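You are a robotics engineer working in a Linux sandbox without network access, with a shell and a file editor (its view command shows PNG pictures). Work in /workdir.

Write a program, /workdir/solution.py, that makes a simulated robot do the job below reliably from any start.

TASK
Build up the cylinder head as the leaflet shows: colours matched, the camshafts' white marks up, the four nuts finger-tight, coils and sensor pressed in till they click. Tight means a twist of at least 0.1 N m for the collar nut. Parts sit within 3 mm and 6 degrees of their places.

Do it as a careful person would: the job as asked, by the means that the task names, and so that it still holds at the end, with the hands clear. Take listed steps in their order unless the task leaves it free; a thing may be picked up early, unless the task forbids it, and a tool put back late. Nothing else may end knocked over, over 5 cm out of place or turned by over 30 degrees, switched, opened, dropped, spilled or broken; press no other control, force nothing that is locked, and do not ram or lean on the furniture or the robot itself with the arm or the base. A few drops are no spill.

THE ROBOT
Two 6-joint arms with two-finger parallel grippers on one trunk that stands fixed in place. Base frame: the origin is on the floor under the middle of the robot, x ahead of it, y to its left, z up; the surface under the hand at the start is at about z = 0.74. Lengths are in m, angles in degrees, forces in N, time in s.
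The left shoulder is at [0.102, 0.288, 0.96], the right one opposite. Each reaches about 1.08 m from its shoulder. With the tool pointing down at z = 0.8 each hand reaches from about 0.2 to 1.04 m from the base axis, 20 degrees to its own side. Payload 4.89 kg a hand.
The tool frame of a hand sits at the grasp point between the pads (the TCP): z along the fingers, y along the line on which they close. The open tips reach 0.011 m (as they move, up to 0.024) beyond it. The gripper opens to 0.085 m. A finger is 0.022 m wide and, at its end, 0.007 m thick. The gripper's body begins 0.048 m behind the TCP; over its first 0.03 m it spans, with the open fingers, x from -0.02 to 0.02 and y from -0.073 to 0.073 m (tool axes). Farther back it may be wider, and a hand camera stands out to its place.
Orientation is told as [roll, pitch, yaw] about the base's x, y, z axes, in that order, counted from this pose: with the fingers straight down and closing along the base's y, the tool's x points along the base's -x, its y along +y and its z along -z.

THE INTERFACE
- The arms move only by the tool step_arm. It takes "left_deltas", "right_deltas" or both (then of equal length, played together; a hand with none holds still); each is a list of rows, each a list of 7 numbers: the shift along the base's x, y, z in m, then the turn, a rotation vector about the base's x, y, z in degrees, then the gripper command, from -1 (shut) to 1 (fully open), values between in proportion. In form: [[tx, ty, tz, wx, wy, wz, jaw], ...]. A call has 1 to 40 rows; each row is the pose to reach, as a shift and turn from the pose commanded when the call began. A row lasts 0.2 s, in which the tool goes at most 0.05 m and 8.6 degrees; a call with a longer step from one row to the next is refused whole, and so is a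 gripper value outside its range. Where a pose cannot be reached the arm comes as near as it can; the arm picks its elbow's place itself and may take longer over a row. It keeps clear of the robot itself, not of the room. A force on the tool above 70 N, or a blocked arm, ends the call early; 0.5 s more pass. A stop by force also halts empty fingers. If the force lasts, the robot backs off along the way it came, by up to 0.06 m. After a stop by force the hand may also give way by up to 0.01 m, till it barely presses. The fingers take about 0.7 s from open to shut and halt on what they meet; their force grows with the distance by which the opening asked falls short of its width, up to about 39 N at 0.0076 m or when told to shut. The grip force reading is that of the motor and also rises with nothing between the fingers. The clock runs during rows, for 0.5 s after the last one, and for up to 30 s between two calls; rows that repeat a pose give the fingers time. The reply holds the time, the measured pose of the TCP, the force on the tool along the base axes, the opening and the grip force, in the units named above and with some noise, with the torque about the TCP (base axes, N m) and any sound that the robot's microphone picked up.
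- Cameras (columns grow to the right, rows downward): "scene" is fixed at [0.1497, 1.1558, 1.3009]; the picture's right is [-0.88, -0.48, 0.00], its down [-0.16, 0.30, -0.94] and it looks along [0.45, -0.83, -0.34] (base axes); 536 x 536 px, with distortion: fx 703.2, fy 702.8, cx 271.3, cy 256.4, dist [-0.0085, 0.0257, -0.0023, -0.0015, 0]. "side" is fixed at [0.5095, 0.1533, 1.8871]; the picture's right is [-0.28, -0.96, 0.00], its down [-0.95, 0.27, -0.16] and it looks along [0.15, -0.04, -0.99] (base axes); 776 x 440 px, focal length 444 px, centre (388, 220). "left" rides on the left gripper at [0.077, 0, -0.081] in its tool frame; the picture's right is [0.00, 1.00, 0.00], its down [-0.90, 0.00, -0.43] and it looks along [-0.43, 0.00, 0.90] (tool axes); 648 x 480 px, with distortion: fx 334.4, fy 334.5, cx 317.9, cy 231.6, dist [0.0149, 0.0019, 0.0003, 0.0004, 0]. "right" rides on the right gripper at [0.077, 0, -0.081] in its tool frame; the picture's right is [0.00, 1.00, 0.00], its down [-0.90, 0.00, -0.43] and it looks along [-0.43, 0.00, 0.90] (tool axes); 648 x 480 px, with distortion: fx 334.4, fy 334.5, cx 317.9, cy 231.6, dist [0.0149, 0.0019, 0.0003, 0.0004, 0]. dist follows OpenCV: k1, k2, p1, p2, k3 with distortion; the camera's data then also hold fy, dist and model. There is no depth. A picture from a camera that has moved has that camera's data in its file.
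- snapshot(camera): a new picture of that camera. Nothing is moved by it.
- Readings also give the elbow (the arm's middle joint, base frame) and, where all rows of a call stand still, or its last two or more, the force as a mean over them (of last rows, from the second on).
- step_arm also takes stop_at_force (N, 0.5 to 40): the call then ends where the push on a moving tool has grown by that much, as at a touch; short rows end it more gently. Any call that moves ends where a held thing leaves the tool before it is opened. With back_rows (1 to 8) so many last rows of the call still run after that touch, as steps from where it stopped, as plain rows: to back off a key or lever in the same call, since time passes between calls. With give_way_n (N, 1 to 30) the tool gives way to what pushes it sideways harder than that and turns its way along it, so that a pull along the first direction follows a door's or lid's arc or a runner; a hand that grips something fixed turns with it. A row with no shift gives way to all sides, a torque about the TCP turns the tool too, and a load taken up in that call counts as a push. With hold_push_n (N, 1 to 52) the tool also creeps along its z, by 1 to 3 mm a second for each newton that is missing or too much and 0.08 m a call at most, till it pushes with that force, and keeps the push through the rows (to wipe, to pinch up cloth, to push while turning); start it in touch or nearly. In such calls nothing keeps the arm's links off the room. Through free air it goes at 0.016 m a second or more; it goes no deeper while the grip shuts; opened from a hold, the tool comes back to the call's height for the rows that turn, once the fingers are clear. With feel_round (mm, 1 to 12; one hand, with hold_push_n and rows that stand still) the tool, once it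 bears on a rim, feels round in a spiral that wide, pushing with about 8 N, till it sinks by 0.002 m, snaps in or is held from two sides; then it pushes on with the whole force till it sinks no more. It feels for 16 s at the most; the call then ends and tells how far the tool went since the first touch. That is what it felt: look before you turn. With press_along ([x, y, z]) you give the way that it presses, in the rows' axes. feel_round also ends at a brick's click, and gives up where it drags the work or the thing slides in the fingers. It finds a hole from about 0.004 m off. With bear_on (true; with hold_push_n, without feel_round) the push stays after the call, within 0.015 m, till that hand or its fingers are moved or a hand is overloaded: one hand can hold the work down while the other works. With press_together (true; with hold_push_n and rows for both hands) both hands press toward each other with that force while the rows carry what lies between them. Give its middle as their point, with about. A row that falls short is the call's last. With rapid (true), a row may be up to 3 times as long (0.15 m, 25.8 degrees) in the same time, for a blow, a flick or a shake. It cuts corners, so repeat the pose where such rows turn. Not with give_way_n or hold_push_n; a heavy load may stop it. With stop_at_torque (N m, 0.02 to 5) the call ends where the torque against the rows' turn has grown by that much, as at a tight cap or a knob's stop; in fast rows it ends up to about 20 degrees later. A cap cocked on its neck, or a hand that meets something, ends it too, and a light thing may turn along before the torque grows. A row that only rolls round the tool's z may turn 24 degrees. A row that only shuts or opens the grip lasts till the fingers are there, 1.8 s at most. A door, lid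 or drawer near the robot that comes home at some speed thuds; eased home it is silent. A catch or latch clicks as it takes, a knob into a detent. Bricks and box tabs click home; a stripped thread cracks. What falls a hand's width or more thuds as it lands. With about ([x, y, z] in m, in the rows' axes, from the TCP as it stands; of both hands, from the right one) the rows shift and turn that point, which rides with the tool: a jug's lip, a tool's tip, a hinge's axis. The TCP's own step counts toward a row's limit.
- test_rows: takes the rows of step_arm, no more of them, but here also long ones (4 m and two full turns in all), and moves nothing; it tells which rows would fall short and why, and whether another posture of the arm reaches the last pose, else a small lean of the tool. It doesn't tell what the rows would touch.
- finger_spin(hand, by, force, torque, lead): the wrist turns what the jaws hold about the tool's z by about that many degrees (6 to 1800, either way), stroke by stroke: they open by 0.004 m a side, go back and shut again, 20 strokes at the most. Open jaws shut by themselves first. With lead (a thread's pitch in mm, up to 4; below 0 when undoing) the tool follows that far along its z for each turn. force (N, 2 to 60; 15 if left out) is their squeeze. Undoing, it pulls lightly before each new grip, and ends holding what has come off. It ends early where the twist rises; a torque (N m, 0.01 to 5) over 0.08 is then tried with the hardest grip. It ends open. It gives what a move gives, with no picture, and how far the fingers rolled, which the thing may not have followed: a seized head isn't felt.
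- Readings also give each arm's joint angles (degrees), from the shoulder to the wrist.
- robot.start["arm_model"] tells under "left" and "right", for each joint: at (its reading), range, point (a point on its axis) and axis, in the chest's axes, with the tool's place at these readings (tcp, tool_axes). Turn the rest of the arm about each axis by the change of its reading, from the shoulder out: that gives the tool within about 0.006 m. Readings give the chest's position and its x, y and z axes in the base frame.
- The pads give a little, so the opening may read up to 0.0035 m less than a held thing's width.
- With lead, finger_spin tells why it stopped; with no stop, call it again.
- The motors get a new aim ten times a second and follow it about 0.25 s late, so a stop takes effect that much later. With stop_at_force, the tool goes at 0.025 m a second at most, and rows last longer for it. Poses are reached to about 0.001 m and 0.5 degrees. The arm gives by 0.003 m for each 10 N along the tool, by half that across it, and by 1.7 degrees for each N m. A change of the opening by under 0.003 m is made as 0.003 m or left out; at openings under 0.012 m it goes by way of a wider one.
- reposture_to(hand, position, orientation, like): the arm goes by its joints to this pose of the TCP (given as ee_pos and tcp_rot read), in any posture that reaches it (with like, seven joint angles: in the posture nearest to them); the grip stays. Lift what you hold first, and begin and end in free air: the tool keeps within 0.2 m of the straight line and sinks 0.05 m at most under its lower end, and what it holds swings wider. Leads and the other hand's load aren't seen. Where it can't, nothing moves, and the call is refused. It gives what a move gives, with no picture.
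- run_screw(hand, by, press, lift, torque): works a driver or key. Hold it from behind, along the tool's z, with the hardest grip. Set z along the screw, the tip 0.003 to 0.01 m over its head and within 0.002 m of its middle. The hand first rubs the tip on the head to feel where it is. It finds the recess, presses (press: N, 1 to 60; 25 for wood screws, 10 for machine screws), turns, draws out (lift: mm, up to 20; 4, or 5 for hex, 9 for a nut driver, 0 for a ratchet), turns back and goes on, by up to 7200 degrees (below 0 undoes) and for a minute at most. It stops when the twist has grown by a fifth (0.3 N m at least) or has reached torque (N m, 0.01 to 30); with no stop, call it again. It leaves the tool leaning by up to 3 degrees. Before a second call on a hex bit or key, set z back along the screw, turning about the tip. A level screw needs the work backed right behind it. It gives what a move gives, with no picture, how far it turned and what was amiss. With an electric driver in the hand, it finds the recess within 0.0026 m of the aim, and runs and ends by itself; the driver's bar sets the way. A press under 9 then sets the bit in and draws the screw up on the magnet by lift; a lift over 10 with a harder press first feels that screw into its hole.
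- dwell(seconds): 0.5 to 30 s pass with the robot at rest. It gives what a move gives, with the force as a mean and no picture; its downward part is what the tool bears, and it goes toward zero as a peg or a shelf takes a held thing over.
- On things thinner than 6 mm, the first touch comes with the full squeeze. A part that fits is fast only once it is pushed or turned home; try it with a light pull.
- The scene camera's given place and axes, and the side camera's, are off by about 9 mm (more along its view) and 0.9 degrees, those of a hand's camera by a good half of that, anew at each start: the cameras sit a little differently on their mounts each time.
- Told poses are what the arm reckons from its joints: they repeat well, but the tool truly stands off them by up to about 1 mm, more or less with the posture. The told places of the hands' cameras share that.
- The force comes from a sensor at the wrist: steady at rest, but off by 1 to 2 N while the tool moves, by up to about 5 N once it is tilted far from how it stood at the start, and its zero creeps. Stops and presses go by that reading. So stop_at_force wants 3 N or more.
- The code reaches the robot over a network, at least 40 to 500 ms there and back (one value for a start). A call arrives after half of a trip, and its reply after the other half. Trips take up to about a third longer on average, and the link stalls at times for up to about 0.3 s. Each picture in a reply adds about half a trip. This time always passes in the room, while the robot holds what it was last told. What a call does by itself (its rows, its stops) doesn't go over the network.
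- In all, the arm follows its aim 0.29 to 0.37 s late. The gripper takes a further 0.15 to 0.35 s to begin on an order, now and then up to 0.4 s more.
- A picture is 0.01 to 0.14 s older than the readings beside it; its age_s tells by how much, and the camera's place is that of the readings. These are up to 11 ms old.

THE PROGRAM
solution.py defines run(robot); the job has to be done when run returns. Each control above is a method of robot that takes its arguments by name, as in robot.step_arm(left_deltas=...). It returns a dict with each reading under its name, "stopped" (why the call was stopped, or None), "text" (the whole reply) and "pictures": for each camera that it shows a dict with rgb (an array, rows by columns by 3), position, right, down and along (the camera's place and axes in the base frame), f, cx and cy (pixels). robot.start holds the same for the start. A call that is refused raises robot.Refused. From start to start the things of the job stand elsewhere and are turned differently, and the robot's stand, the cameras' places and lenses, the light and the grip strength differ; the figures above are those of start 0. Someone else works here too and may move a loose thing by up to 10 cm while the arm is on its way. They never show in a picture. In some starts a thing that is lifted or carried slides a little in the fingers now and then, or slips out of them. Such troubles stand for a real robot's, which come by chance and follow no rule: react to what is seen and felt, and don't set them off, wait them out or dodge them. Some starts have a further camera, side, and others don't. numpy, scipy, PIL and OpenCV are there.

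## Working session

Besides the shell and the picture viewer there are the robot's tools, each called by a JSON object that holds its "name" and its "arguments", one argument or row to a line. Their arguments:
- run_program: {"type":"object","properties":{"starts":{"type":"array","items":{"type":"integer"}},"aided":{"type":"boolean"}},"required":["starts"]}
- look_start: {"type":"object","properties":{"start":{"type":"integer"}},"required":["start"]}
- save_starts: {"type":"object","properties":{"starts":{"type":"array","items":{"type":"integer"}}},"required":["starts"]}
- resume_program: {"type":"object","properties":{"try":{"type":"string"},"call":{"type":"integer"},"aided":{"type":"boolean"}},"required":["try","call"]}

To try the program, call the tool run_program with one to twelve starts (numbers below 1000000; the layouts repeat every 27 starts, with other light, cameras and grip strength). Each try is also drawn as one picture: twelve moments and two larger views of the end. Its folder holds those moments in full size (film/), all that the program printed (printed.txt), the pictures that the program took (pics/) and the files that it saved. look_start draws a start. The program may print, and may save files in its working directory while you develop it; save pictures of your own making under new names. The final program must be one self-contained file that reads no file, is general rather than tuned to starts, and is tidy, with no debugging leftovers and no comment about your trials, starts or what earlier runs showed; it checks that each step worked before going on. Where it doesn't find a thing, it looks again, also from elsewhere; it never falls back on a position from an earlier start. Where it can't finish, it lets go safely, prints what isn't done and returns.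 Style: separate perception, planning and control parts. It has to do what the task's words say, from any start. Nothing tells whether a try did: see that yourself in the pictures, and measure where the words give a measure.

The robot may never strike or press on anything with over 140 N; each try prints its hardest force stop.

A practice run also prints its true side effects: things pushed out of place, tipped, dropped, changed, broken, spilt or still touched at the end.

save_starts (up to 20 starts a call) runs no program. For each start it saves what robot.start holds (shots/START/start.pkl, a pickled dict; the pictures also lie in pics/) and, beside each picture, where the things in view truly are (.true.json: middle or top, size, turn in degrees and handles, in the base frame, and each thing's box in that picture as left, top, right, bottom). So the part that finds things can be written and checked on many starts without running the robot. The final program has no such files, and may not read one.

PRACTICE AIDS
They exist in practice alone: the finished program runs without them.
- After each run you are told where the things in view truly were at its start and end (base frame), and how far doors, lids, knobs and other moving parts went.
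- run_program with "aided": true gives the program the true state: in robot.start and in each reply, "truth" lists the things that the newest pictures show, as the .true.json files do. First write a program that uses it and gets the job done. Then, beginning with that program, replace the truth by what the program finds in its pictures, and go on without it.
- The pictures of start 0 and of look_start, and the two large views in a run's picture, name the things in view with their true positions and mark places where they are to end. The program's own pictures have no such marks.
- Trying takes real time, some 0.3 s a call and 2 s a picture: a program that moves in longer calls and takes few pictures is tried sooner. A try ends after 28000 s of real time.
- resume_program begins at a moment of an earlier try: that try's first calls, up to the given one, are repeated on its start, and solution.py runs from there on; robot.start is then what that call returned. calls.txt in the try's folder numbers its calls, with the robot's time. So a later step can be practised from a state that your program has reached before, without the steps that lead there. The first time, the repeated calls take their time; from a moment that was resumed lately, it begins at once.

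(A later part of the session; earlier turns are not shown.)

```bash
cd /workdir; wc -l src/*.py; ls runs | tail -30 | tr '\n' ' '; cp -r src /tmp/src_bak_021
```

```text
   116 src/10_geometry.py
   133 src/15_solids.py
    91 src/17_outlines.py
    73 src/20_things.py
   150 src/22_parts.py
    36 src/24_seats.py
   179 src/30_vision.py
    41 src/32_tints.py
    70 src/34_head.py
   251 src/36_finding.py
   116 src/37_fallen.py
   181 src/38_scene.py
    60 src/50_kinematics.py
   152 src/52_collision.py
    70 src/53_carrying.py
    39 src/54_views.py
   390 src/56_grasps.py
   149 src/60_arm.py
   209 src/70_lookout.py
   382 src/80_job.py
  2888 total
019_start106 019_start107 019_start108 019_start109 019_start74 019_start97 020_start135 020_start136 020_start137 020_start138 020_start139 020_start140 020_start141 020_start142 020_start143 020_start144 020_start145 020_start146 021_start147 021_start148 021_start149 021_start150 021_start151 021_start152 021_start153 021_start154 021_start155 021_start156 021_start157 021_start158 
```

```bash
cd /workdir; cat src/80_job.py
```

```text
# ======================================================================================
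# CONTROL: taking, carrying and placing parts
# ======================================================================================

class Handler(Lookout):
    """Takes parts and puts them down. held is the part in the hand, and hold the tool's pose in that part's frame."""

    def __init__(self, robot):
        super().__init__(robot)
        self.held, self.hold, self.width = None, None, None

    def inspect(self, thing, move=None):
        """Looks at a part from close by, to take its pose anew and to see that its neighbours are still there."""
        wishes = dict(arms=[move.arm], wrist=move.arm.kinematics.solve(move.take)[0][5]) if move else {}
        plain = thing.kind not in CAMSHAFTS.values() and thing.kind.lies_as_usual(thing.pose)
        views = self.look_round(thing.middle, close_range(thing.kind), (10,) if plain else (10, 35), **wishes)
        if views and not self.scene.track(thing, views):
            self.lose(thing)
        log('inspected', thing.kind.name, thing.middle * 1000, thing.pose[2, :3])  #dev
        for other in self.scene.forget_gone(views):
            self.lose(other)
        for cradle in self.scene.loose(CRADLE):
            self.scene.refresh(cradle, views)
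        return views

    def lose(self, thing, why="was not where it had been", weight=1):
        """Looks for a thing anew whose place is in doubt, and breaks off the present move."""
        if thing in self.scene.things:
            self.scene.things.remove(thing)
        if thing.kind in PARTS:
            self.look_for(thing.kind, thing.middle)
        else:
            self.scene.search(self.look_round(thing.middle, (0.4, 0.44, 0.36), (8, 28)))
        raise Trouble(f"a {thing.kind.name} {why}", weight)

    def take_hold(self, thing, move, views):
        """Brings the open fingers round a part, after a last look, and shuts them."""
        arm, before = move.arm, thing.pose
        top = place(thing.pose, thing.kind.skin)
        top = top[np.linalg.norm((top - move.take[:3, 3])[:, :2], axis=1) < 0.07, 2].max(initial=0.0)
        rise = max(top + 0.022 - place(move.take, fingertip(move.width) * EZ)[2], 0.025)
        self.travel(arm, arm.planner.drawn_in(drawn_back(move.take, rise), 4 * MM), opening=move.opening)
        view = arm.look()
        if view.shows(thing.middle[None], self.scene.solids(thing))[0] and not self.scene.track(thing, [view]):
            self.lose(thing)
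        if not self.scene.track(thing, views + [view]) or apart(before, thing.pose)[0] > 2.5 * MM:
            raise Trouble(f"a {thing.kind.name} has moved")
        if apart(before, thing.pose)[1] > 6:
            thing.pose = shifted(before, thing.pose[:3, 3] - before[:3, 3])
        take = thing.pose @ inverse(before) @ move.take
        log('last look', (thing.pose[:3, 3] - before[:3, 3]) * 1000)  #dev
        met = arm.close_in(take, 18 * MM)
        if not met:
            arm.grip(0.0)
        if met or not -4 * MM < arm.opening - move.width < 3 * MM:
            log('MISSED', met, arm.opening, move.width)  #dev
            arm.barred.append(take)
            arm.grip(max(move.opening, arm.opening + 3 * MM))
            arm.withdraw()
            self.lose(thing)
        self.held, self.hold, self.width = thing, move.hold, arm.opening
        arm.load = tuple(moved(thing.kind.solids, inverse(self.hold)))

    def lift_off(self):
        """Lifts the part just taken, but leaves it where it is if it sticks."""
        arm, thing = self.active, self.held
        start = arm.aim
        stuck = arm.rise(0.012, 0.004, stop_at_force=30)
        self.check_grip()
        if stuck:
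            arm.slide(start, 0.004, stop_at_force=10)
            arm.barred.append(start)
            self.let_go()
            raise Trouble(f"a {thing.kind.name} sticks", 3)

    def check_grip(self):
        """Makes sure that the part is still in the fingers; else looks for it."""
        arm, thing = self.active, self.held
        thing.pose = arm.pose @ inverse(self.hold)
        if arm.opening < 6 * MM:
            log('DROPPED', thing.kind.name, thing.middle * 1000)  #dev
            self.held, arm.load = None, ()
            arm.rise(0.05)
            self.lose(thing)

    def let_go(self):
        arm, thing = self.active, self.held
        thing.pose = arm.pose @ inverse(self.hold)
        arm.grip(max(self.width, min(arm.opening, self.width + 2 * MM)) + HANDLING[thing.kind].release)
        self.held, arm.load = None, ()
        arm.withdraw()

    def carry(self, target):
        arm = self.active
        way = low_way(arm, arm.aim, target, self.held, self.hold, self.scene, self.obstacles(arm, self.held))
        if way is None: log('ODD: no low way')  #dev
        try:
            self.travel(arm, target, self.held, way=way)
        finally:
            self.check_grip()

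    def hover(self, goal, rise):
        """Carries the held part to this height above its goal and takes a new measure of how it is held."""
        arm = self.active
        for _ in range(3):
            self.carry(arm.planner.drawn_in(shifted(goal @ self.hold, rise * EZ), MM))
            view = arm.look()
            before, hold = self.hold, held_pose(self.held.kind, self.hold, view)
            if hold is not None:
                self.hold = hold
                arm.load = tuple(moved(self.held.kind.solids, inverse(hold)))
            if np.less(apart(before, self.hold), (5 * MM, 6)).all():
                break
        return view

    def put_down(self, goal):
        arm, thing = self.active, self.held
        self.hover(goal, 0.02 if thing.kind in CAMSHAFTS.values() else 0.012)
        arm.slide(shifted(goal @ self.hold, 0.005 * EZ))
        arm.feel_down(0.014, 3.5, 1.2 * MM)
        self.check_grip()
        self.let_go()
        if not thing.kind.stays(goal):
            self.lose(thing)

    def shove(self, thing):
        """Slides a part that can't be taken where it lies to where it has more room."""
        plan = plan_shove(self.scene, self.arms, thing)
        if plan is None:
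            self.lose(thing, "can't be taken", 4)
        arm, opening, start, shift = plan
        log('SHOVE', thing.kind.name, thing.middle * 1000, shift * 1000, arm.side, opening, round(angle_between(start[:3, 2], -EZ)))  #dev
        self.travel(arm, arm.planner.drawn_in(drawn_back(start, 0.035), 2 * MM), opening=opening)
        arm.barred.append(start)
        if not arm.close_in(start, 18 * MM):
            arm.grip(0.0)
            arm.slide(shifted(start, shift), 0.005, stop_at_force=12)
            thing.pose = shifted(thing.pose, (arm.pose[:3, 3] - start[:3, 3]) * [1, 1, 0])
            arm.follow(shifted(arm.aim, -(0 if opening else 4 * MM) * unit(shift))[None], opening)
        arm.withdraw()
        self.lose(thing)

    def free_hand(self):
        """After a mishap, puts a part that is still held down on the bench."""
        if self.held:
            self.active.grip(0.0)
            self.check_grip()
            goal = plan_put_down(self.scene, self.arms, self.active, self.held, self.hold, self.width)
            if goal is None:
                self.active.feel_down(0.2, 3.5, 4 * MM)
                self.let_go()
            else:
                self.put_down(goal)


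# ======================================================================================
# CONTROL: the assembly
# ======================================================================================

NUT_TWIST = 0.25
PRESS_FORCES = (18, 28, 38, 50)
ROLL_LIMIT = 3.0
PATIENCE = 24
# A fit or a plan that is left with nothing to go on fails in one of the latter ways.
MISHAPS = (Trouble, ValueError, IndexError)


class Job(Handler):
    def handiest_arms(self):
        return sorted(self.arms, key=lambda arm: arm is not self.active)

    def next_part(self, seat):
        """The loose part of the seat's kind that is best taken next, with its move if there is one."""
        if not self.scene.loose(seat.kind):
            self.look_for(seat.kind, self.scene.head[:3, 3])
            raise Trouble(f"a {seat.kind.name} had to be looked for")
        plans = []
        for thing in sorted(self.scene.loose(seat.kind), key=lambda thing: np.linalg.norm(thing.middle - self.scene.head[:3, 3])):
            move = plan_move(self.scene, self.arms, thing, seat)
            if (move and move.final) or thing.middle[2] > self.scene.head[2, 3]:
                return thing, move
            plans.append((thing, move))
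        return min(plans, key=lambda plan: plan[1] is None)

    def bring(self, seat):
        """Moves a part to the seat, or one step nearer to that."""
        thing, move = self.next_part(seat)
        if thing.kind in CAMSHAFTS.values() and move and not move.final:
            for cradle in self.scene.loose(CRADLE):
                self.inspect(cradle)
        views = self.inspect(thing, move)
        move = plan_move(self.scene, self.arms, thing, seat)
        if move is None:
            return self.shove(thing)
        log('==', seat.name, move.arm.side, 'cost', round(move.cost, 1), 'final', move.final, 'lean', round(angle_between(move.take[:3, 2], -EZ)), round(angle_between((move.goal @ move.hold)[:3, 2], -EZ)), 'to', move.goal[2, :3])  #dev
        self.take_hold(thing, move, views)
        self.lift_off()
        if move.final:
            self.insert(seat, move.goal)
        else:
            self.put_down(move.goal)

    def lower_into(self, seat, goal):
        """Lowers the held part into its seat as far as it goes without force."""
        arm, handling = self.active, HANDLING[seat.kind]
        for pause in handling.pauses[:-1]:
            self.hover(goal, handling.entry + pause)
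        for _ in range(3):
            view = self.hover(goal, handling.entry + handling.pauses[-1])
            head = self.scene.head_in(view, solids_of(self.scene.things))
            log('head seen off by', (head[:3, 3] - self.scene.head[:3, 3]) * 1000)  #dev
            home = shifted(goal, place(head, seat.pose[:3, 3]) - goal[:3, 3]) @ self.hold
            arm.settle(shifted(home, (handling.entry + 0.003) * EZ))
            self.check_grip()
            arm.feel_down(handling.entry + 0.007, handling.push, 2 * MM)
            self.check_grip()
            log('lowered', (arm.pose[:3, 3] - home[:3, 3]) * 1000, arm.force)  #dev
            if arm.pose[2, 3] - home[2, 3] < handling.stand:
                return
            caught = "sank" in str(arm.press(10, feel_round=2.5))
            self.check_grip()
            log('FELT ROUND', (arm.pose[:3, 3] - home[:3, 3]) * 1000, arm.force, caught)  #dev
            if arm.pose[2, 3] - home[2, 3] < handling.stand + caught * MM:
                return
            arm.rise(handling.entry + 0.012 - (arm.pose[2, 3] - home[2, 3]))
        arm.barred.append(home)
        raise Trouble(f"the {seat.name} does not go in")

    def insert(self, seat, goal):
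        arm, thing = self.active, self.held
        arm.clicked = False
        self.lower_into(seat, goal)
        thing.seat = seat
        if seat.kind is NUT:
            self.held, arm.load = None, ()
            return self.screw_down(thing)
        self.let_go()
        thing.pose, thing.finished = shifted(goal, seat.proud * EZ), False
        self.confirm(thing, [arm.look()])

    def confirm(self, thing, views):
        """Makes sure that a part sits in its seat, with a closer look if these views leave doubt."""
        if not (views and self.scene.sits(thing, views)):
            views = self.look_round(thing.middle, close_range(thing.kind), (12, 32))
            if views and not self.scene.sits(thing, views):
                self.lose(thing)
        if thing.kind in CAMSHAFTS.values():
            log('roll', angle_between(thing.pose[:3, 0], EZ))  #dev
            thing.finished = angle_between(thing.pose[:3, 0], EZ) < ROLL_LIMIT
        elif not thing.seat.proud:
            thing.finished = True

    def finish(self, thing):
        """Does what is left to do on a part that sits in its seat."""
        if thing.kind is NUT:
            self.reach_for(thing, plan_spin(self.scene, self.handiest_arms(), thing), 0.024, 0.02)
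            self.active.feel_down(0.02, 4, 3 * MM)
            self.screw_down(thing)
        elif thing.kind in (SENSOR, COIL):
            self.press_home(thing)
        else:
            self.confirm(thing, self.look_round(thing.middle, close_range(thing.kind), (10, 30)))
            if not thing.finished:
                self.true_up(thing)

    def reach_for(self, thing, plan, opening, rise):
        """Goes to this height above a planned tool pose at a part in the head, and gives that pose."""
        if plan is None:
            raise Trouble(f"the {thing.seat.name} can't be reached")
        arm, T = plan
        self.travel(arm, shifted(T, rise * EZ), opening=opening)
        arm.settle(shifted(T, rise * EZ))
        return T

    def true_up(self, thing):
        """Rolls a camshaft in its saddles by one stroke towards marks up."""
        plan = plan_roll(self.scene, self.handiest_arms(), thing)
        if plan is None:
            raise Trouble(f"the {thing.kind.name} can't be rolled in place", 5)
        arm, opening, stroke = plan
        log('TRUE UP', angle_between(thing.pose[:3, 0], EZ), 'stroke', round(apart(stroke[0], stroke[-1])[1], 1), 'opening', opening, 'leans', angle_between(stroke[[0, -1], :3, 2], -EZ))  #dev
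        self.travel(arm, arm.planner.drawn_in(drawn_back(stroke[0], 0.04), 2 * MM), opening=opening)
        arm.settle(drawn_back(stroke[0], 0.018))
        if arm.close_in(stroke[0], 15 * MM):
            arm.barred.append(stroke[0])
        else:
            arm.grip(0.0)
            arm.follow(stroke[1:] @ inverse(stroke[0]) @ arm.aim, hold=1, stop_at_force=20)
            arm.grip(opening)
        arm.withdraw()

    def screw_down(self, thing):
        """Spins the nut between the fingers down its stud till it is tight."""
        arm, rolled, tight = self.active, 0.0, False
        home = self.scene.head @ thing.seat.pose
        turns = max(thing.pose[2, 3] - home[2, 3], 0.0) / THREAD_PITCH
        while rolled < 3200 and not tight:
            angle, stopped = arm.spin(1200, torque=NUT_TWIST)
            rolled, tight = rolled + max(angle, 150), "twist" in str(stopped)
        log('spun', rolled, stopped, round(turns * 360))  #dev
        arm.grip(0.021)
        arm.rise(0.045)
        thing.pose, thing.finished = home, tight and rolled > 360 * (turns - 1.5)
        if not thing.finished:
            self.lose(thing)

    def press_home(self, thing):
        """Presses on top of a part with the shut fingers till it clicks."""
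        home = self.reach_for(thing, plan_press(self.scene, self.handiest_arms(), thing), 0.0, 0.012)
        arm = self.active
        arm.feel_down(0.017, 4, 2 * MM)
        log('touched', (arm.pose[:3, 3] - home[:3, 3]) * 1000)  #dev
        if arm.pose[2, 3] > home[2, 3] - 3 * MM:
            for force in PRESS_FORCES:
                arm.press(force)
                if arm.clicked:
                    break
            log('pressed', force, arm.clicked, (arm.pose[:3, 3] - home[:3, 3]) * 1000)  #dev
        depth = home[2, 3] - arm.pose[2, 3]
        arm.rise(0.05)
        thing.finished, arm.clicked = -0.8 * MM < depth < 3 * MM or arm.clicked, False
        if not thing.finished:
            self.lose(thing)
        thing.pose = self.scene.head @ thing.seat.pose

    def fill(self, seat):
        patience, last = PATIENCE, None
        while patience > 0 and not self.is_done(seat):
            try:
                self.free_hand()
                thing = self.scene.part_in(seat)
                if thing is None:
                    self.bring(seat)
                else:
                    self.finish(thing)
                patience -= 1
            except MISHAPS as trouble:
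                isinstance(trouble, Trouble) or log('ODD ' + _tb.format_exc())  #dev
                patience, last = patience - getattr(trouble, "weight", 3), trouble
        if not self.is_done(seat):
            raise Trouble(f"the {seat.name} could not be fitted: {last}")

    def is_done(self, seat):
        thing = self.scene and self.scene.part_in(seat)
        return bool(thing and thing.finished)

    def look_over(self, seats):
        """Checks the parts in these seats from above."""
        views = self.look_round(self.scene.head[:3, 3] + 0.02 * EZ, (0.25, 0.29, 0.33), (8, 28))
        for thing in filter(None, map(self.scene.part_in, seats)):
            self.confirm(thing, views)

    def build(self):
        for number, stage in enumerate(STAGES):
            shafts = [seat for earlier in STAGES[:number] for seat in earlier if seat.kind in CAMSHAFTS.values()]
            for _ in range(3):
                for seat in shafts + stage:
                    self.fill(seat)
                with suppress(*MISHAPS):
                    self.look_over(shafts + stage)
                if all(map(self.is_done, shafts + stage)):
                    break

    def stand_clear(self):
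        """Puts down what is still held and takes the hands away."""
        for _ in range(3):
            with suppress(*MISHAPS):
                self.free_hand()
                return self.active and self.park(self.active)


def run(robot):
    job = Job(robot)
    try:
        job.survey()
        job.build()
    except MISHAPS as trouble:
        log(_tb.format_exc())  #dev
        print(f"Stopped: {trouble}.")
    job.stand_clear()
    left = [seat.name for seat in SEATS if not job.is_done(seat)]
    print("Not done: " + ", ".join(left) if left else "The cylinder head is built up.")
```

```bash
cd /workdir; cat src/50_kinematics.py src/52_collision.py src/60_arm.py
```

```text
# ======================================================================================
# PLANNING: reach, clearance, ways and viewpoints
# ======================================================================================

class Kinematics:
    """Closed-form inverse kinematics of one arm, with the elbow up."""

    JOINTS = [0, 1, 3, 4, 5, 6]

    def __init__(self, start, side):
        model = start["arm_model"][side]
        chest = pose(start["chest position"], np.array(start["chest axes"]).T)
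        points = place(chest, np.array(model["point"])[self.JOINTS])
        axes = np.array(model["axis"])[self.JOINTS] @ chest[:3, :3].T
        tool = chest @ pose(model["tcp"], np.array(model["tool_axes"]).T)
        across, along_tool = axes[1], tool[:3, 2]
        flat = points - np.outer(points @ across, across)
        self.shoulder = points[0]
        self.other_shoulder = place(chest, np.array(model["point"][0]) * [1, -1, 1])
        self.limits = np.array(model["range"])[self.JOINTS]
        self.upper = np.linalg.norm(flat[2] - flat[1])
        self.fore = np.linalg.norm(flat[3] - flat[2])
        self.tool_length = (tool[:3, 3] - points[4]) @ along_tool
        wrist = tool[:3, 3] - self.tool_length * along_tool
        self.offset = (wrist - self.shoulder) @ across
        self.wrist_link = np.linalg.norm(wrist - points[4])
        self.branch = np.sign(np.cross(along_tool, across) @ (wrist - points[4]))
        self.signs = np.sign([axes[0][2], 1.0, axes[2] @ across, axes[3] @ across,
                              axes[4] @ (wrist - points[4]), axes[5] @ along_tool])
        self.zero = np.array(model["at"])[self.JOINTS] - self.signs * self._angles(tool)[0]

    def _angles(self, T):
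        along_tool = T[..., :3, 2]
        wrist = T[..., :3, 3] - self.tool_length * along_tool
        out = wrist - self.shoulder
        radius = np.maximum(np.hypot(out[..., 0], out[..., 1]), abs(self.offset) + MM)
        azimuth = np.arctan2(out[..., 1], out[..., 0]) - np.arcsin(self.offset / radius)
        ahead = np.stack([np.cos(azimuth), np.sin(azimuth), 0 * azimuth], -1)
        across = np.cross(EZ, ahead)
        link = self.branch * unit(np.cross(along_tool, across))
        end = out - self.wrist_link * link
        x, z = dot(end, ahead), end[..., 2]
        span = np.hypot(x, z)
        bend = np.arccos(np.clip((span ** 2 - self.upper ** 2 - self.fore ** 2) / (2 * self.upper * self.fore), -1, 1))
        upper = np.arctan2(x, z) - np.arctan2(self.fore * np.sin(bend), self.upper + self.fore * np.cos(bend))
        link_pitch = np.arctan2(-link[..., 2], dot(link, ahead)) + np.pi / 2
        angles = np.stack([np.degrees(azimuth), np.degrees(upper), np.degrees(bend), np.degrees(link_pitch - upper - bend),
                           signed_angle(across, along_tool, link), signed_angle(link, T[..., :3, 0], along_tool)], -1)
        elbow = self.shoulder + self.upper * (np.sin(upper)[..., None] * ahead + np.cos(upper)[..., None] * EZ)
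        fore_end = self.shoulder + x[..., None] * ahead + z[..., None] * EZ
        return angles, self.upper + self.fore - span, np.stack([elbow, fore_end, self.shoulder + end, wrist], -2)

    def solve(self, T):
        """Joint angles, the reach to spare, and the points elbow, forearm's end, first and second wrist."""
        angles, spare, points = self._angles(T)
        joints = self.zero + self.signs * angles
        joints[..., 5] = wrap(joints[..., 5])
        return joints, spare, points


class Body:
    """Clusters of surface points that ride with the tool, each with the gap it wants to keep."""

    CLUSTER = 16

    def __init__(self, groups):
        clusters, gaps = [], []
        for solids, step, gap in groups:
            pending = [solid.skin(step) for solid in solids]
            while pending:
                points = pending.pop()
                if len(points) > self.CLUSTER:
                    order = np.argsort(points[:, np.argmax(np.ptp(points, axis=0))], kind="stable")
                    pending += np.array_split(points[order], 2)
                else:
                    clusters.append(np.resize(points, (self.CLUSTER, 3)))
                    gaps.append(gap)
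        self.points, self.gaps = np.array(clusters), np.array(gaps)
        self.centres = self.points.mean(1)
        self.radii = np.linalg.norm(self.points - self.centres[:, None], axis=-1).max(1)

    def clearance(self, poses, obstacles, cap=8 * MM):
        """For each tool pose, the room left beyond the wanted gaps, told up to cap."""
        result = np.full(len(poses), cap)
        centres = place(poses, self.centres)
        margins = self.radii + self.gaps + cap
        for obstacle, near in neighbours(centres, margins, obstacles):
            rows, clusters = np.nonzero((obstacle.distance(centres[:, near]) < margins[near]) & (result > -5 * MM)[:, None])
            distances = obstacle.distance(place(poses[rows], self.points[near[clusters]]))
            np.minimum.at(result, rows, distances.min(-1, initial=1.0) - self.gaps[near[clusters]])
        return result


def neighbours(tracks, margins, obstacles):
    """Each obstacle that may come within the margins of some tracks (poses x tracks x 3), with those tracks."""
    low, high = tracks.min(0, initial=9.0) - margins[:, None], tracks.max(0, initial=-9.0) + margins[:, None]
    bounds = np.array([obstacle.bounds for obstacle in obstacles]).reshape(-1, 2, 3)
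    near = ((bounds[:, None, 0] < high) & (bounds[:, None, 1] > low)).all(-1)
    return [(obstacles[i], np.flatnonzero(near[i])) for i in np.flatnonzero(near.any(1))]


@lru_cache(maxsize=64)
def hand_body(opening, load=(), load_gap=0.0):
    tips, links, body = hand_solids(opening)
    return Body([(tips, 4.5 * MM, 0.8 * MM), (links, 8 * MM, 2.5 * MM), (body, 11 * MM, 5 * MM),
                 (load, 7 * MM, load_gap)])


def lean_and_spin(R):
    """A tool orientation as its lean from straight down (a rotation vector) and its spin about the vertical."""
    lean = swing(-EZ, R[:3, 2])
    return turn_vector(lean), heading((lean.T @ R[:3, :3] @ TOOL_DOWN)[:, 0])


def tool_rotation(lean, spin):
    return Rotation.from_rotvec(lean, degrees=True).as_matrix() @ turn(EZ, spin) @ TOOL_DOWN


def glide(A, B, long_way=False, step=0.04, turn_step=7.0):
    """Poses from A (left out) to B along a straight line, starting and ending gently."""
    (lean_a, spin_a), (lean_b, spin_b) = lean_and_spin(A), lean_and_spin(B)
    spin = wrap(spin_b - spin_a)
    spin -= 360.0 * np.sign(spin) * long_way
    rows = max(np.linalg.norm(B[:3, 3] - A[:3, 3]) / step,
               np.hypot(np.linalg.norm(lean_b - lean_a), 1.15 * spin) / turn_step)
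    speeds = np.ones(1) if rows < 0.3 else np.r_[0.5, np.ones(int(np.ceil(rows)) - 1), 0.5]
    share = np.cumsum(speeds)[:, None] / speeds.sum()
    return pose(A[:3, 3] + share * (B[:3, 3] - A[:3, 3]),
                tool_rotation(lean_a + share * (lean_b - lean_a), spin_a + share[:, 0] * spin))


class Planner:
    """Finds poses and ways that one arm can take among the obstacles."""

    WRIST_RADIUS = 0.075

    def __init__(self, kinematics):
        self.kinematics = kinematics

    def reaches(self, poses, spare=6 * MM, margin=4.0):
        """Whether the arm can take these poses, and without reaching across the other one's shoulder."""
        joints, left, points = self.kinematics.solve(poses)
        out, other = (point[..., :2] - self.kinematics.shoulder[:2] for point in (points[..., -1, :], self.kinematics.other_shoulder))
        passing = np.linalg.norm(out * np.clip(dot(out, other) / dot(out, out), 0, 1)[..., None] - other, axis=-1)
        limits = self.kinematics.limits
        inside = ((joints > limits[:, 0] + margin) & (joints < limits[:, 1] - margin)).all(-1)
        return inside & (passing > 0.29) & (left > spare) & (left < 0.62) & (np.abs(joints[..., 4] - 90) < 66)

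    def clearance(self, poses, body, obstacles, cap=8 * MM):
        """Room round the hand, its load and the wrist at each pose."""
        joints = self.kinematics.solve(poses)[2]
        links = np.concatenate([joints, (joints[:, 1:] + joints[:, :-1]) / 2], axis=1)
        result = body.clearance(poses, obstacles, cap)
        for obstacle, near in neighbours(links, np.full(links.shape[1], self.WRIST_RADIUS + cap), obstacles):
            result = np.minimum(result, obstacle.distance(links[:, near]).min(-1) - self.WRIST_RADIUS)
        return result

    def drawn_in(self, poses, spare=12 * MM):
        """The poses, drawn towards the shoulder where they lie out of reach."""
        for _ in range(3):
            lack = np.maximum(spare - self.kinematics.solve(poses)[1], 0.0)
            inward = unit((self.kinematics.shoulder - poses[..., :3, 3]) * [1, 1, 0])
            poses = shifted(poses, 1.1 * lack[..., None] * inward)
        return poses

    def leg(self, A, B):
        """A straight way from A to B on which the wrist turns the way that its stop allows, or None."""
        spare = min(12 * MM, *self.kinematics.solve(np.array([A, B]))[1])
        for long_way in (False, True):
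            poses = self.drawn_in(glide(A, B, long_way), spare)
            joints = self.kinematics.solve(np.concatenate([A[None], poses]))[0]
            if np.abs(np.diff(joints, axis=0)).max() < 60 and np.abs(joints[:, 5]).max() < 174.5:
                return poses
        return None

    def column(self, T, height):
        """Poses from T up to this height, as straight up as the reach allows."""
        if height < T[2, 3] + MM:
            return T[None]
        spare = min(12 * MM, self.kinematics.solve(T)[1])
        return np.concatenate([T[None], self.drawn_in(glide(T, shifted(T, (height - T[2, 3]) * EZ)), spare)])

    def keeps_clear(self, poses, body, obstacles, room):
        """Whether a way leaves this much room, or near its ends as much as there is."""
        poses = halved(halved(poses))
        clearances = self.clearance(poses, body, obstacles, 0.02)
        gone = np.linalg.norm(poses[:, None, :3, 3] - poses[[0, -1], :3, 3], axis=-1)
        wanted = np.min(clearances[[0, -1]] - 1.5 * MM + np.maximum(gone - 0.04, 0) / 6, axis=1)
        return (clearances >= np.minimum(wanted, room)).all()

    def way(self, A, B, body, obstacles):
        """The lowest way from A to B that keeps clear, going up, across and down if need be; or None."""
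        low, high = sorted([A[2, 3], B[2, 3]])
        for room, height in product((0.012, 0.0), (low, *np.arange(high, max(low + 0.4, high + 0.1), 0.035))):
            up, down = self.column(A, height), self.column(B, height)
            across = self.leg(up[-1], down[-1])
            if across is not None:
                poses = np.concatenate([up, across, down[-2::-1]]) if len(down) > 1 else np.concatenate([up, across])
                if self.keeps_clear(poses, body, obstacles, room):
                    return poses[1:]
        return None


def halved(poses):
    """A way with a further pose in the middle of each step."""
    middles = (poses[1:] + poses[:-1]) / 2
    middles[:, :3, :3] = Rotation.from_matrix(middles[:, :3, :3]).as_matrix()
    result = np.empty((2 * len(poses) - 1, 4, 4))
    result[::2], result[1::2] = poses, middles
    return result


# ======================================================================================
# CONTROL: one arm with its gripper and camera
# ======================================================================================

class Trouble(Exception):
    """A step did not work as planned. The greater its weight, the less is to be hoped from trying again."""

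    def __init__(self, text, weight=1):
        super().__init__(text)
        self.weight = weight
        log('TROUBLE', text)  #dev


class Arm:
    def __init__(self, robot, side):
        self.robot, self.side = robot, side
        self.kinematics = Kinematics(robot.start, side)
        self.planner = Planner(self.kinematics)
        outward = turn(EZ, 45 * np.sign(self.kinematics.shoulder[1]))
        self.parking = pose(self.kinematics.shoulder + outward @ [0.38, 0, 0.22], outward @ TOOL_DOWN)
        self.offset, self.clicked = np.zeros(3), False
        self.take_in(robot.start)
        self.asked = self.opening
        self.mount = inverse(self.pose) @ camera_frame(robot.start["pictures"][side])
        self.gains = np.ones(3)
        self.load, self.barred = (), []

    def take_in(self, reply, aim=None):
        """Keeps the readings. Rows count from the commanded pose, which is not told: aim is the estimate of it."""
        def reading(name):
            return np.array(reply[f"{self.side}_{name}"], float)
        rotation = Rotation.from_euler("xyz", reading("tcp_rot"), degrees=True).as_matrix()
        self.pose = pose(reading("ee_pos") + self.offset, rotation @ TOOL_DOWN)
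        self.force = reading("force")  #dev
        self.opening = float(np.clip(reading("grip_width"), 0.0, FINGER_OPEN))
        self.clicked |= any(sound in str(reply.get("heard")) for sound in ("snap", "click"))
        self.reply = reply  #dev
        if aim is None or not np.less(apart(aim, self.pose), (1.6 * MM, 1.0)).all():
            aim = self.pose
        self.aim = between(aim, self.pose, 0.15)

    def follow(self, poses, opening=None, hold=0, **options):
        """Moves through the poses, one to a row. Gives the reason if the motion was stopped."""
        if opening is not None:
            self.asked = opening
        jaw = float(np.clip(2 * self.asked / FINGER_OPEN - 1, -1, 1))
        poses = np.concatenate([poses, np.repeat(poses[-1:], hold, axis=0)])
        while len(poses):
            turns = turn_vector(poses[:, :3, :3] @ self.aim[:3, :3].T)
            count = min(40, *np.flatnonzero(np.linalg.norm(turns, axis=1) > 165) + 1, len(poses))
            rows = np.column_stack([poses[:, :3, 3] - self.aim[:3, 3], turns, np.full(len(poses), jaw)])
            try:
                reply = self.robot.step_arm(**{f"{self.side}_deltas": rows[:count].tolist()}, **options)
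            except self.robot.Refused as refusal:
                return str(refusal)
            self.take_in(reply, None if reply["stopped"] else poses[count - 1])
            poses = poses[count:]
            if reply["stopped"]:
                return reply["stopped"]
            if len(poses) and not np.less(apart(self.aim, poses[0]), (0.049, 8.5)).all():
                return "the arm fell short"
        return None

    def slide(self, target, step=0.03, **options):
        return self.follow(glide(self.aim, target, step=step), **options)

    def rise(self, height, step=0.015, **options):
        return self.follow(self.planner.drawn_in(glide(self.aim, shifted(self.aim, height * EZ), step=step), 2 * MM), **options)

    def withdraw(self):
        """Takes the open fingers off a part and up."""
        self.follow(self.planner.drawn_in(np.array([drawn_back(self.aim, height * MM) for height in (6, 18, 35, 45)]), 2 * MM))

    def close_in(self, target, height):
        """Comes down to the target as withdraw leaves it, feeling its way. Tells whether something was met."""
        way = np.concatenate([glide(self.aim, drawn_back(target, height), step=0.02),
                              [drawn_back(target, left) for left in np.linspace(height, 0, 6)[1:]]])
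        return bool(self.follow(self.planner.drawn_in(way, MM), stop_at_force=5))

    def settle(self, target, within=0.35 * MM):
        """Goes to the target, and takes out the level distance that the joints' friction leaves."""
        self.slide(target, hold=1)
        for _ in range(3):
            miss = (target[:3, 3] - self.pose[:3, 3]) * [1, 1, 0]
            if np.linalg.norm(miss) < within or self.follow(shifted(self.aim, 0.6 * miss)[None]):
                break

    def feel_down(self, depth, force, step):
        """Goes straight down by at most this depth, in steps. Tells whether something was met on the way."""
        drops = np.linspace(0, depth, int(np.ceil(depth / step)) + 1)[1:]
        return bool(self.follow(shifted(np.tile(self.aim, (len(drops), 1, 1)), -drops[:, None] * EZ), stop_at_force=force))

    def press(self, force, rows=3, **options):
        """Pushes straight down with this force."""
        return self.follow(self.aim[None], hold=rows - 1, hold_push_n=force, press_along=[0, 0, -1], **options)

    def spin(self, angle, **options):
        """Turns what the fingers hold, stroke by stroke. Gives how far, and whether the twist stopped it."""
        try:
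            reply = self.robot.finger_spin(hand=self.side, by=angle, lead=np.sign(angle) * THREAD_PITCH / MM, **options)
        except self.robot.Refused as refusal:
            return 0.0, str(refusal)
        self.take_in(reply)
        self.asked = self.opening
        return reply["fingers rolled"], reply["stopped"]

    def grip(self, opening):
        self.follow(self.aim[None], opening)

    @property
    def wrist(self):
        return self.kinematics.solve(self.pose)[0][5]

    def body(self):
        return hand_body(round(max(self.opening, self.asked), 3), self.load, 3 * MM)

    def misgivings(self, poses, within):
        """A cost for each time that something went wrong above or below these poses; less if farther off or turned otherwise."""
        costs = np.zeros(len(poses))
        for T in self.barred:
            distance = np.linalg.norm(poses[:, :2, 3] - T[:2, 3], axis=1)
            alike = np.einsum("nij,ij->n", poses[:, :3, :3], T[:3, :3]) > 2.9
            costs += 1.2 * (distance < within) * alike + 0.3 * (distance < within + 0.03)
        return costs

    def solids(self, T):
        """The room that this arm takes up with its tool at T, for the other one to keep out of."""
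        points = [self.kinematics.shoulder, *self.kinematics.solve(T)[2], T[:3, 3]]
        return [bar((a - 0.07 * unit(b - a)) / MM, (b + 0.07 * unit(b - a)) / MM, 100) for a, b in zip(points, points[1:])]

    def look(self):
        view = View(self.robot.snapshot(camera=self.side)["pictures"][self.side])
        view.arm, view.told_tool, view.opening = self, shifted(self.pose, -self.offset), self.opening
        return self.corrected(view)

    def corrected(self, view):
        """A view of this arm's camera, given what is known by now of the camera and the arm."""
        tips, links, _ = hand_solids(view.opening)
        view.tool = shifted(view.told_tool, self.offset)
        view.frame, view.screens = view.tool @ self.mount, moved(tips + links, view.tool)
        view.balance(self.gains)
        return view

    def shift_by(self, offset):
        """Takes into account that the tool truly stands this far off its told place."""
        self.pose, self.aim = shifted(np.array([self.pose, self.aim]), offset - self.offset)
        self.offset = offset
```

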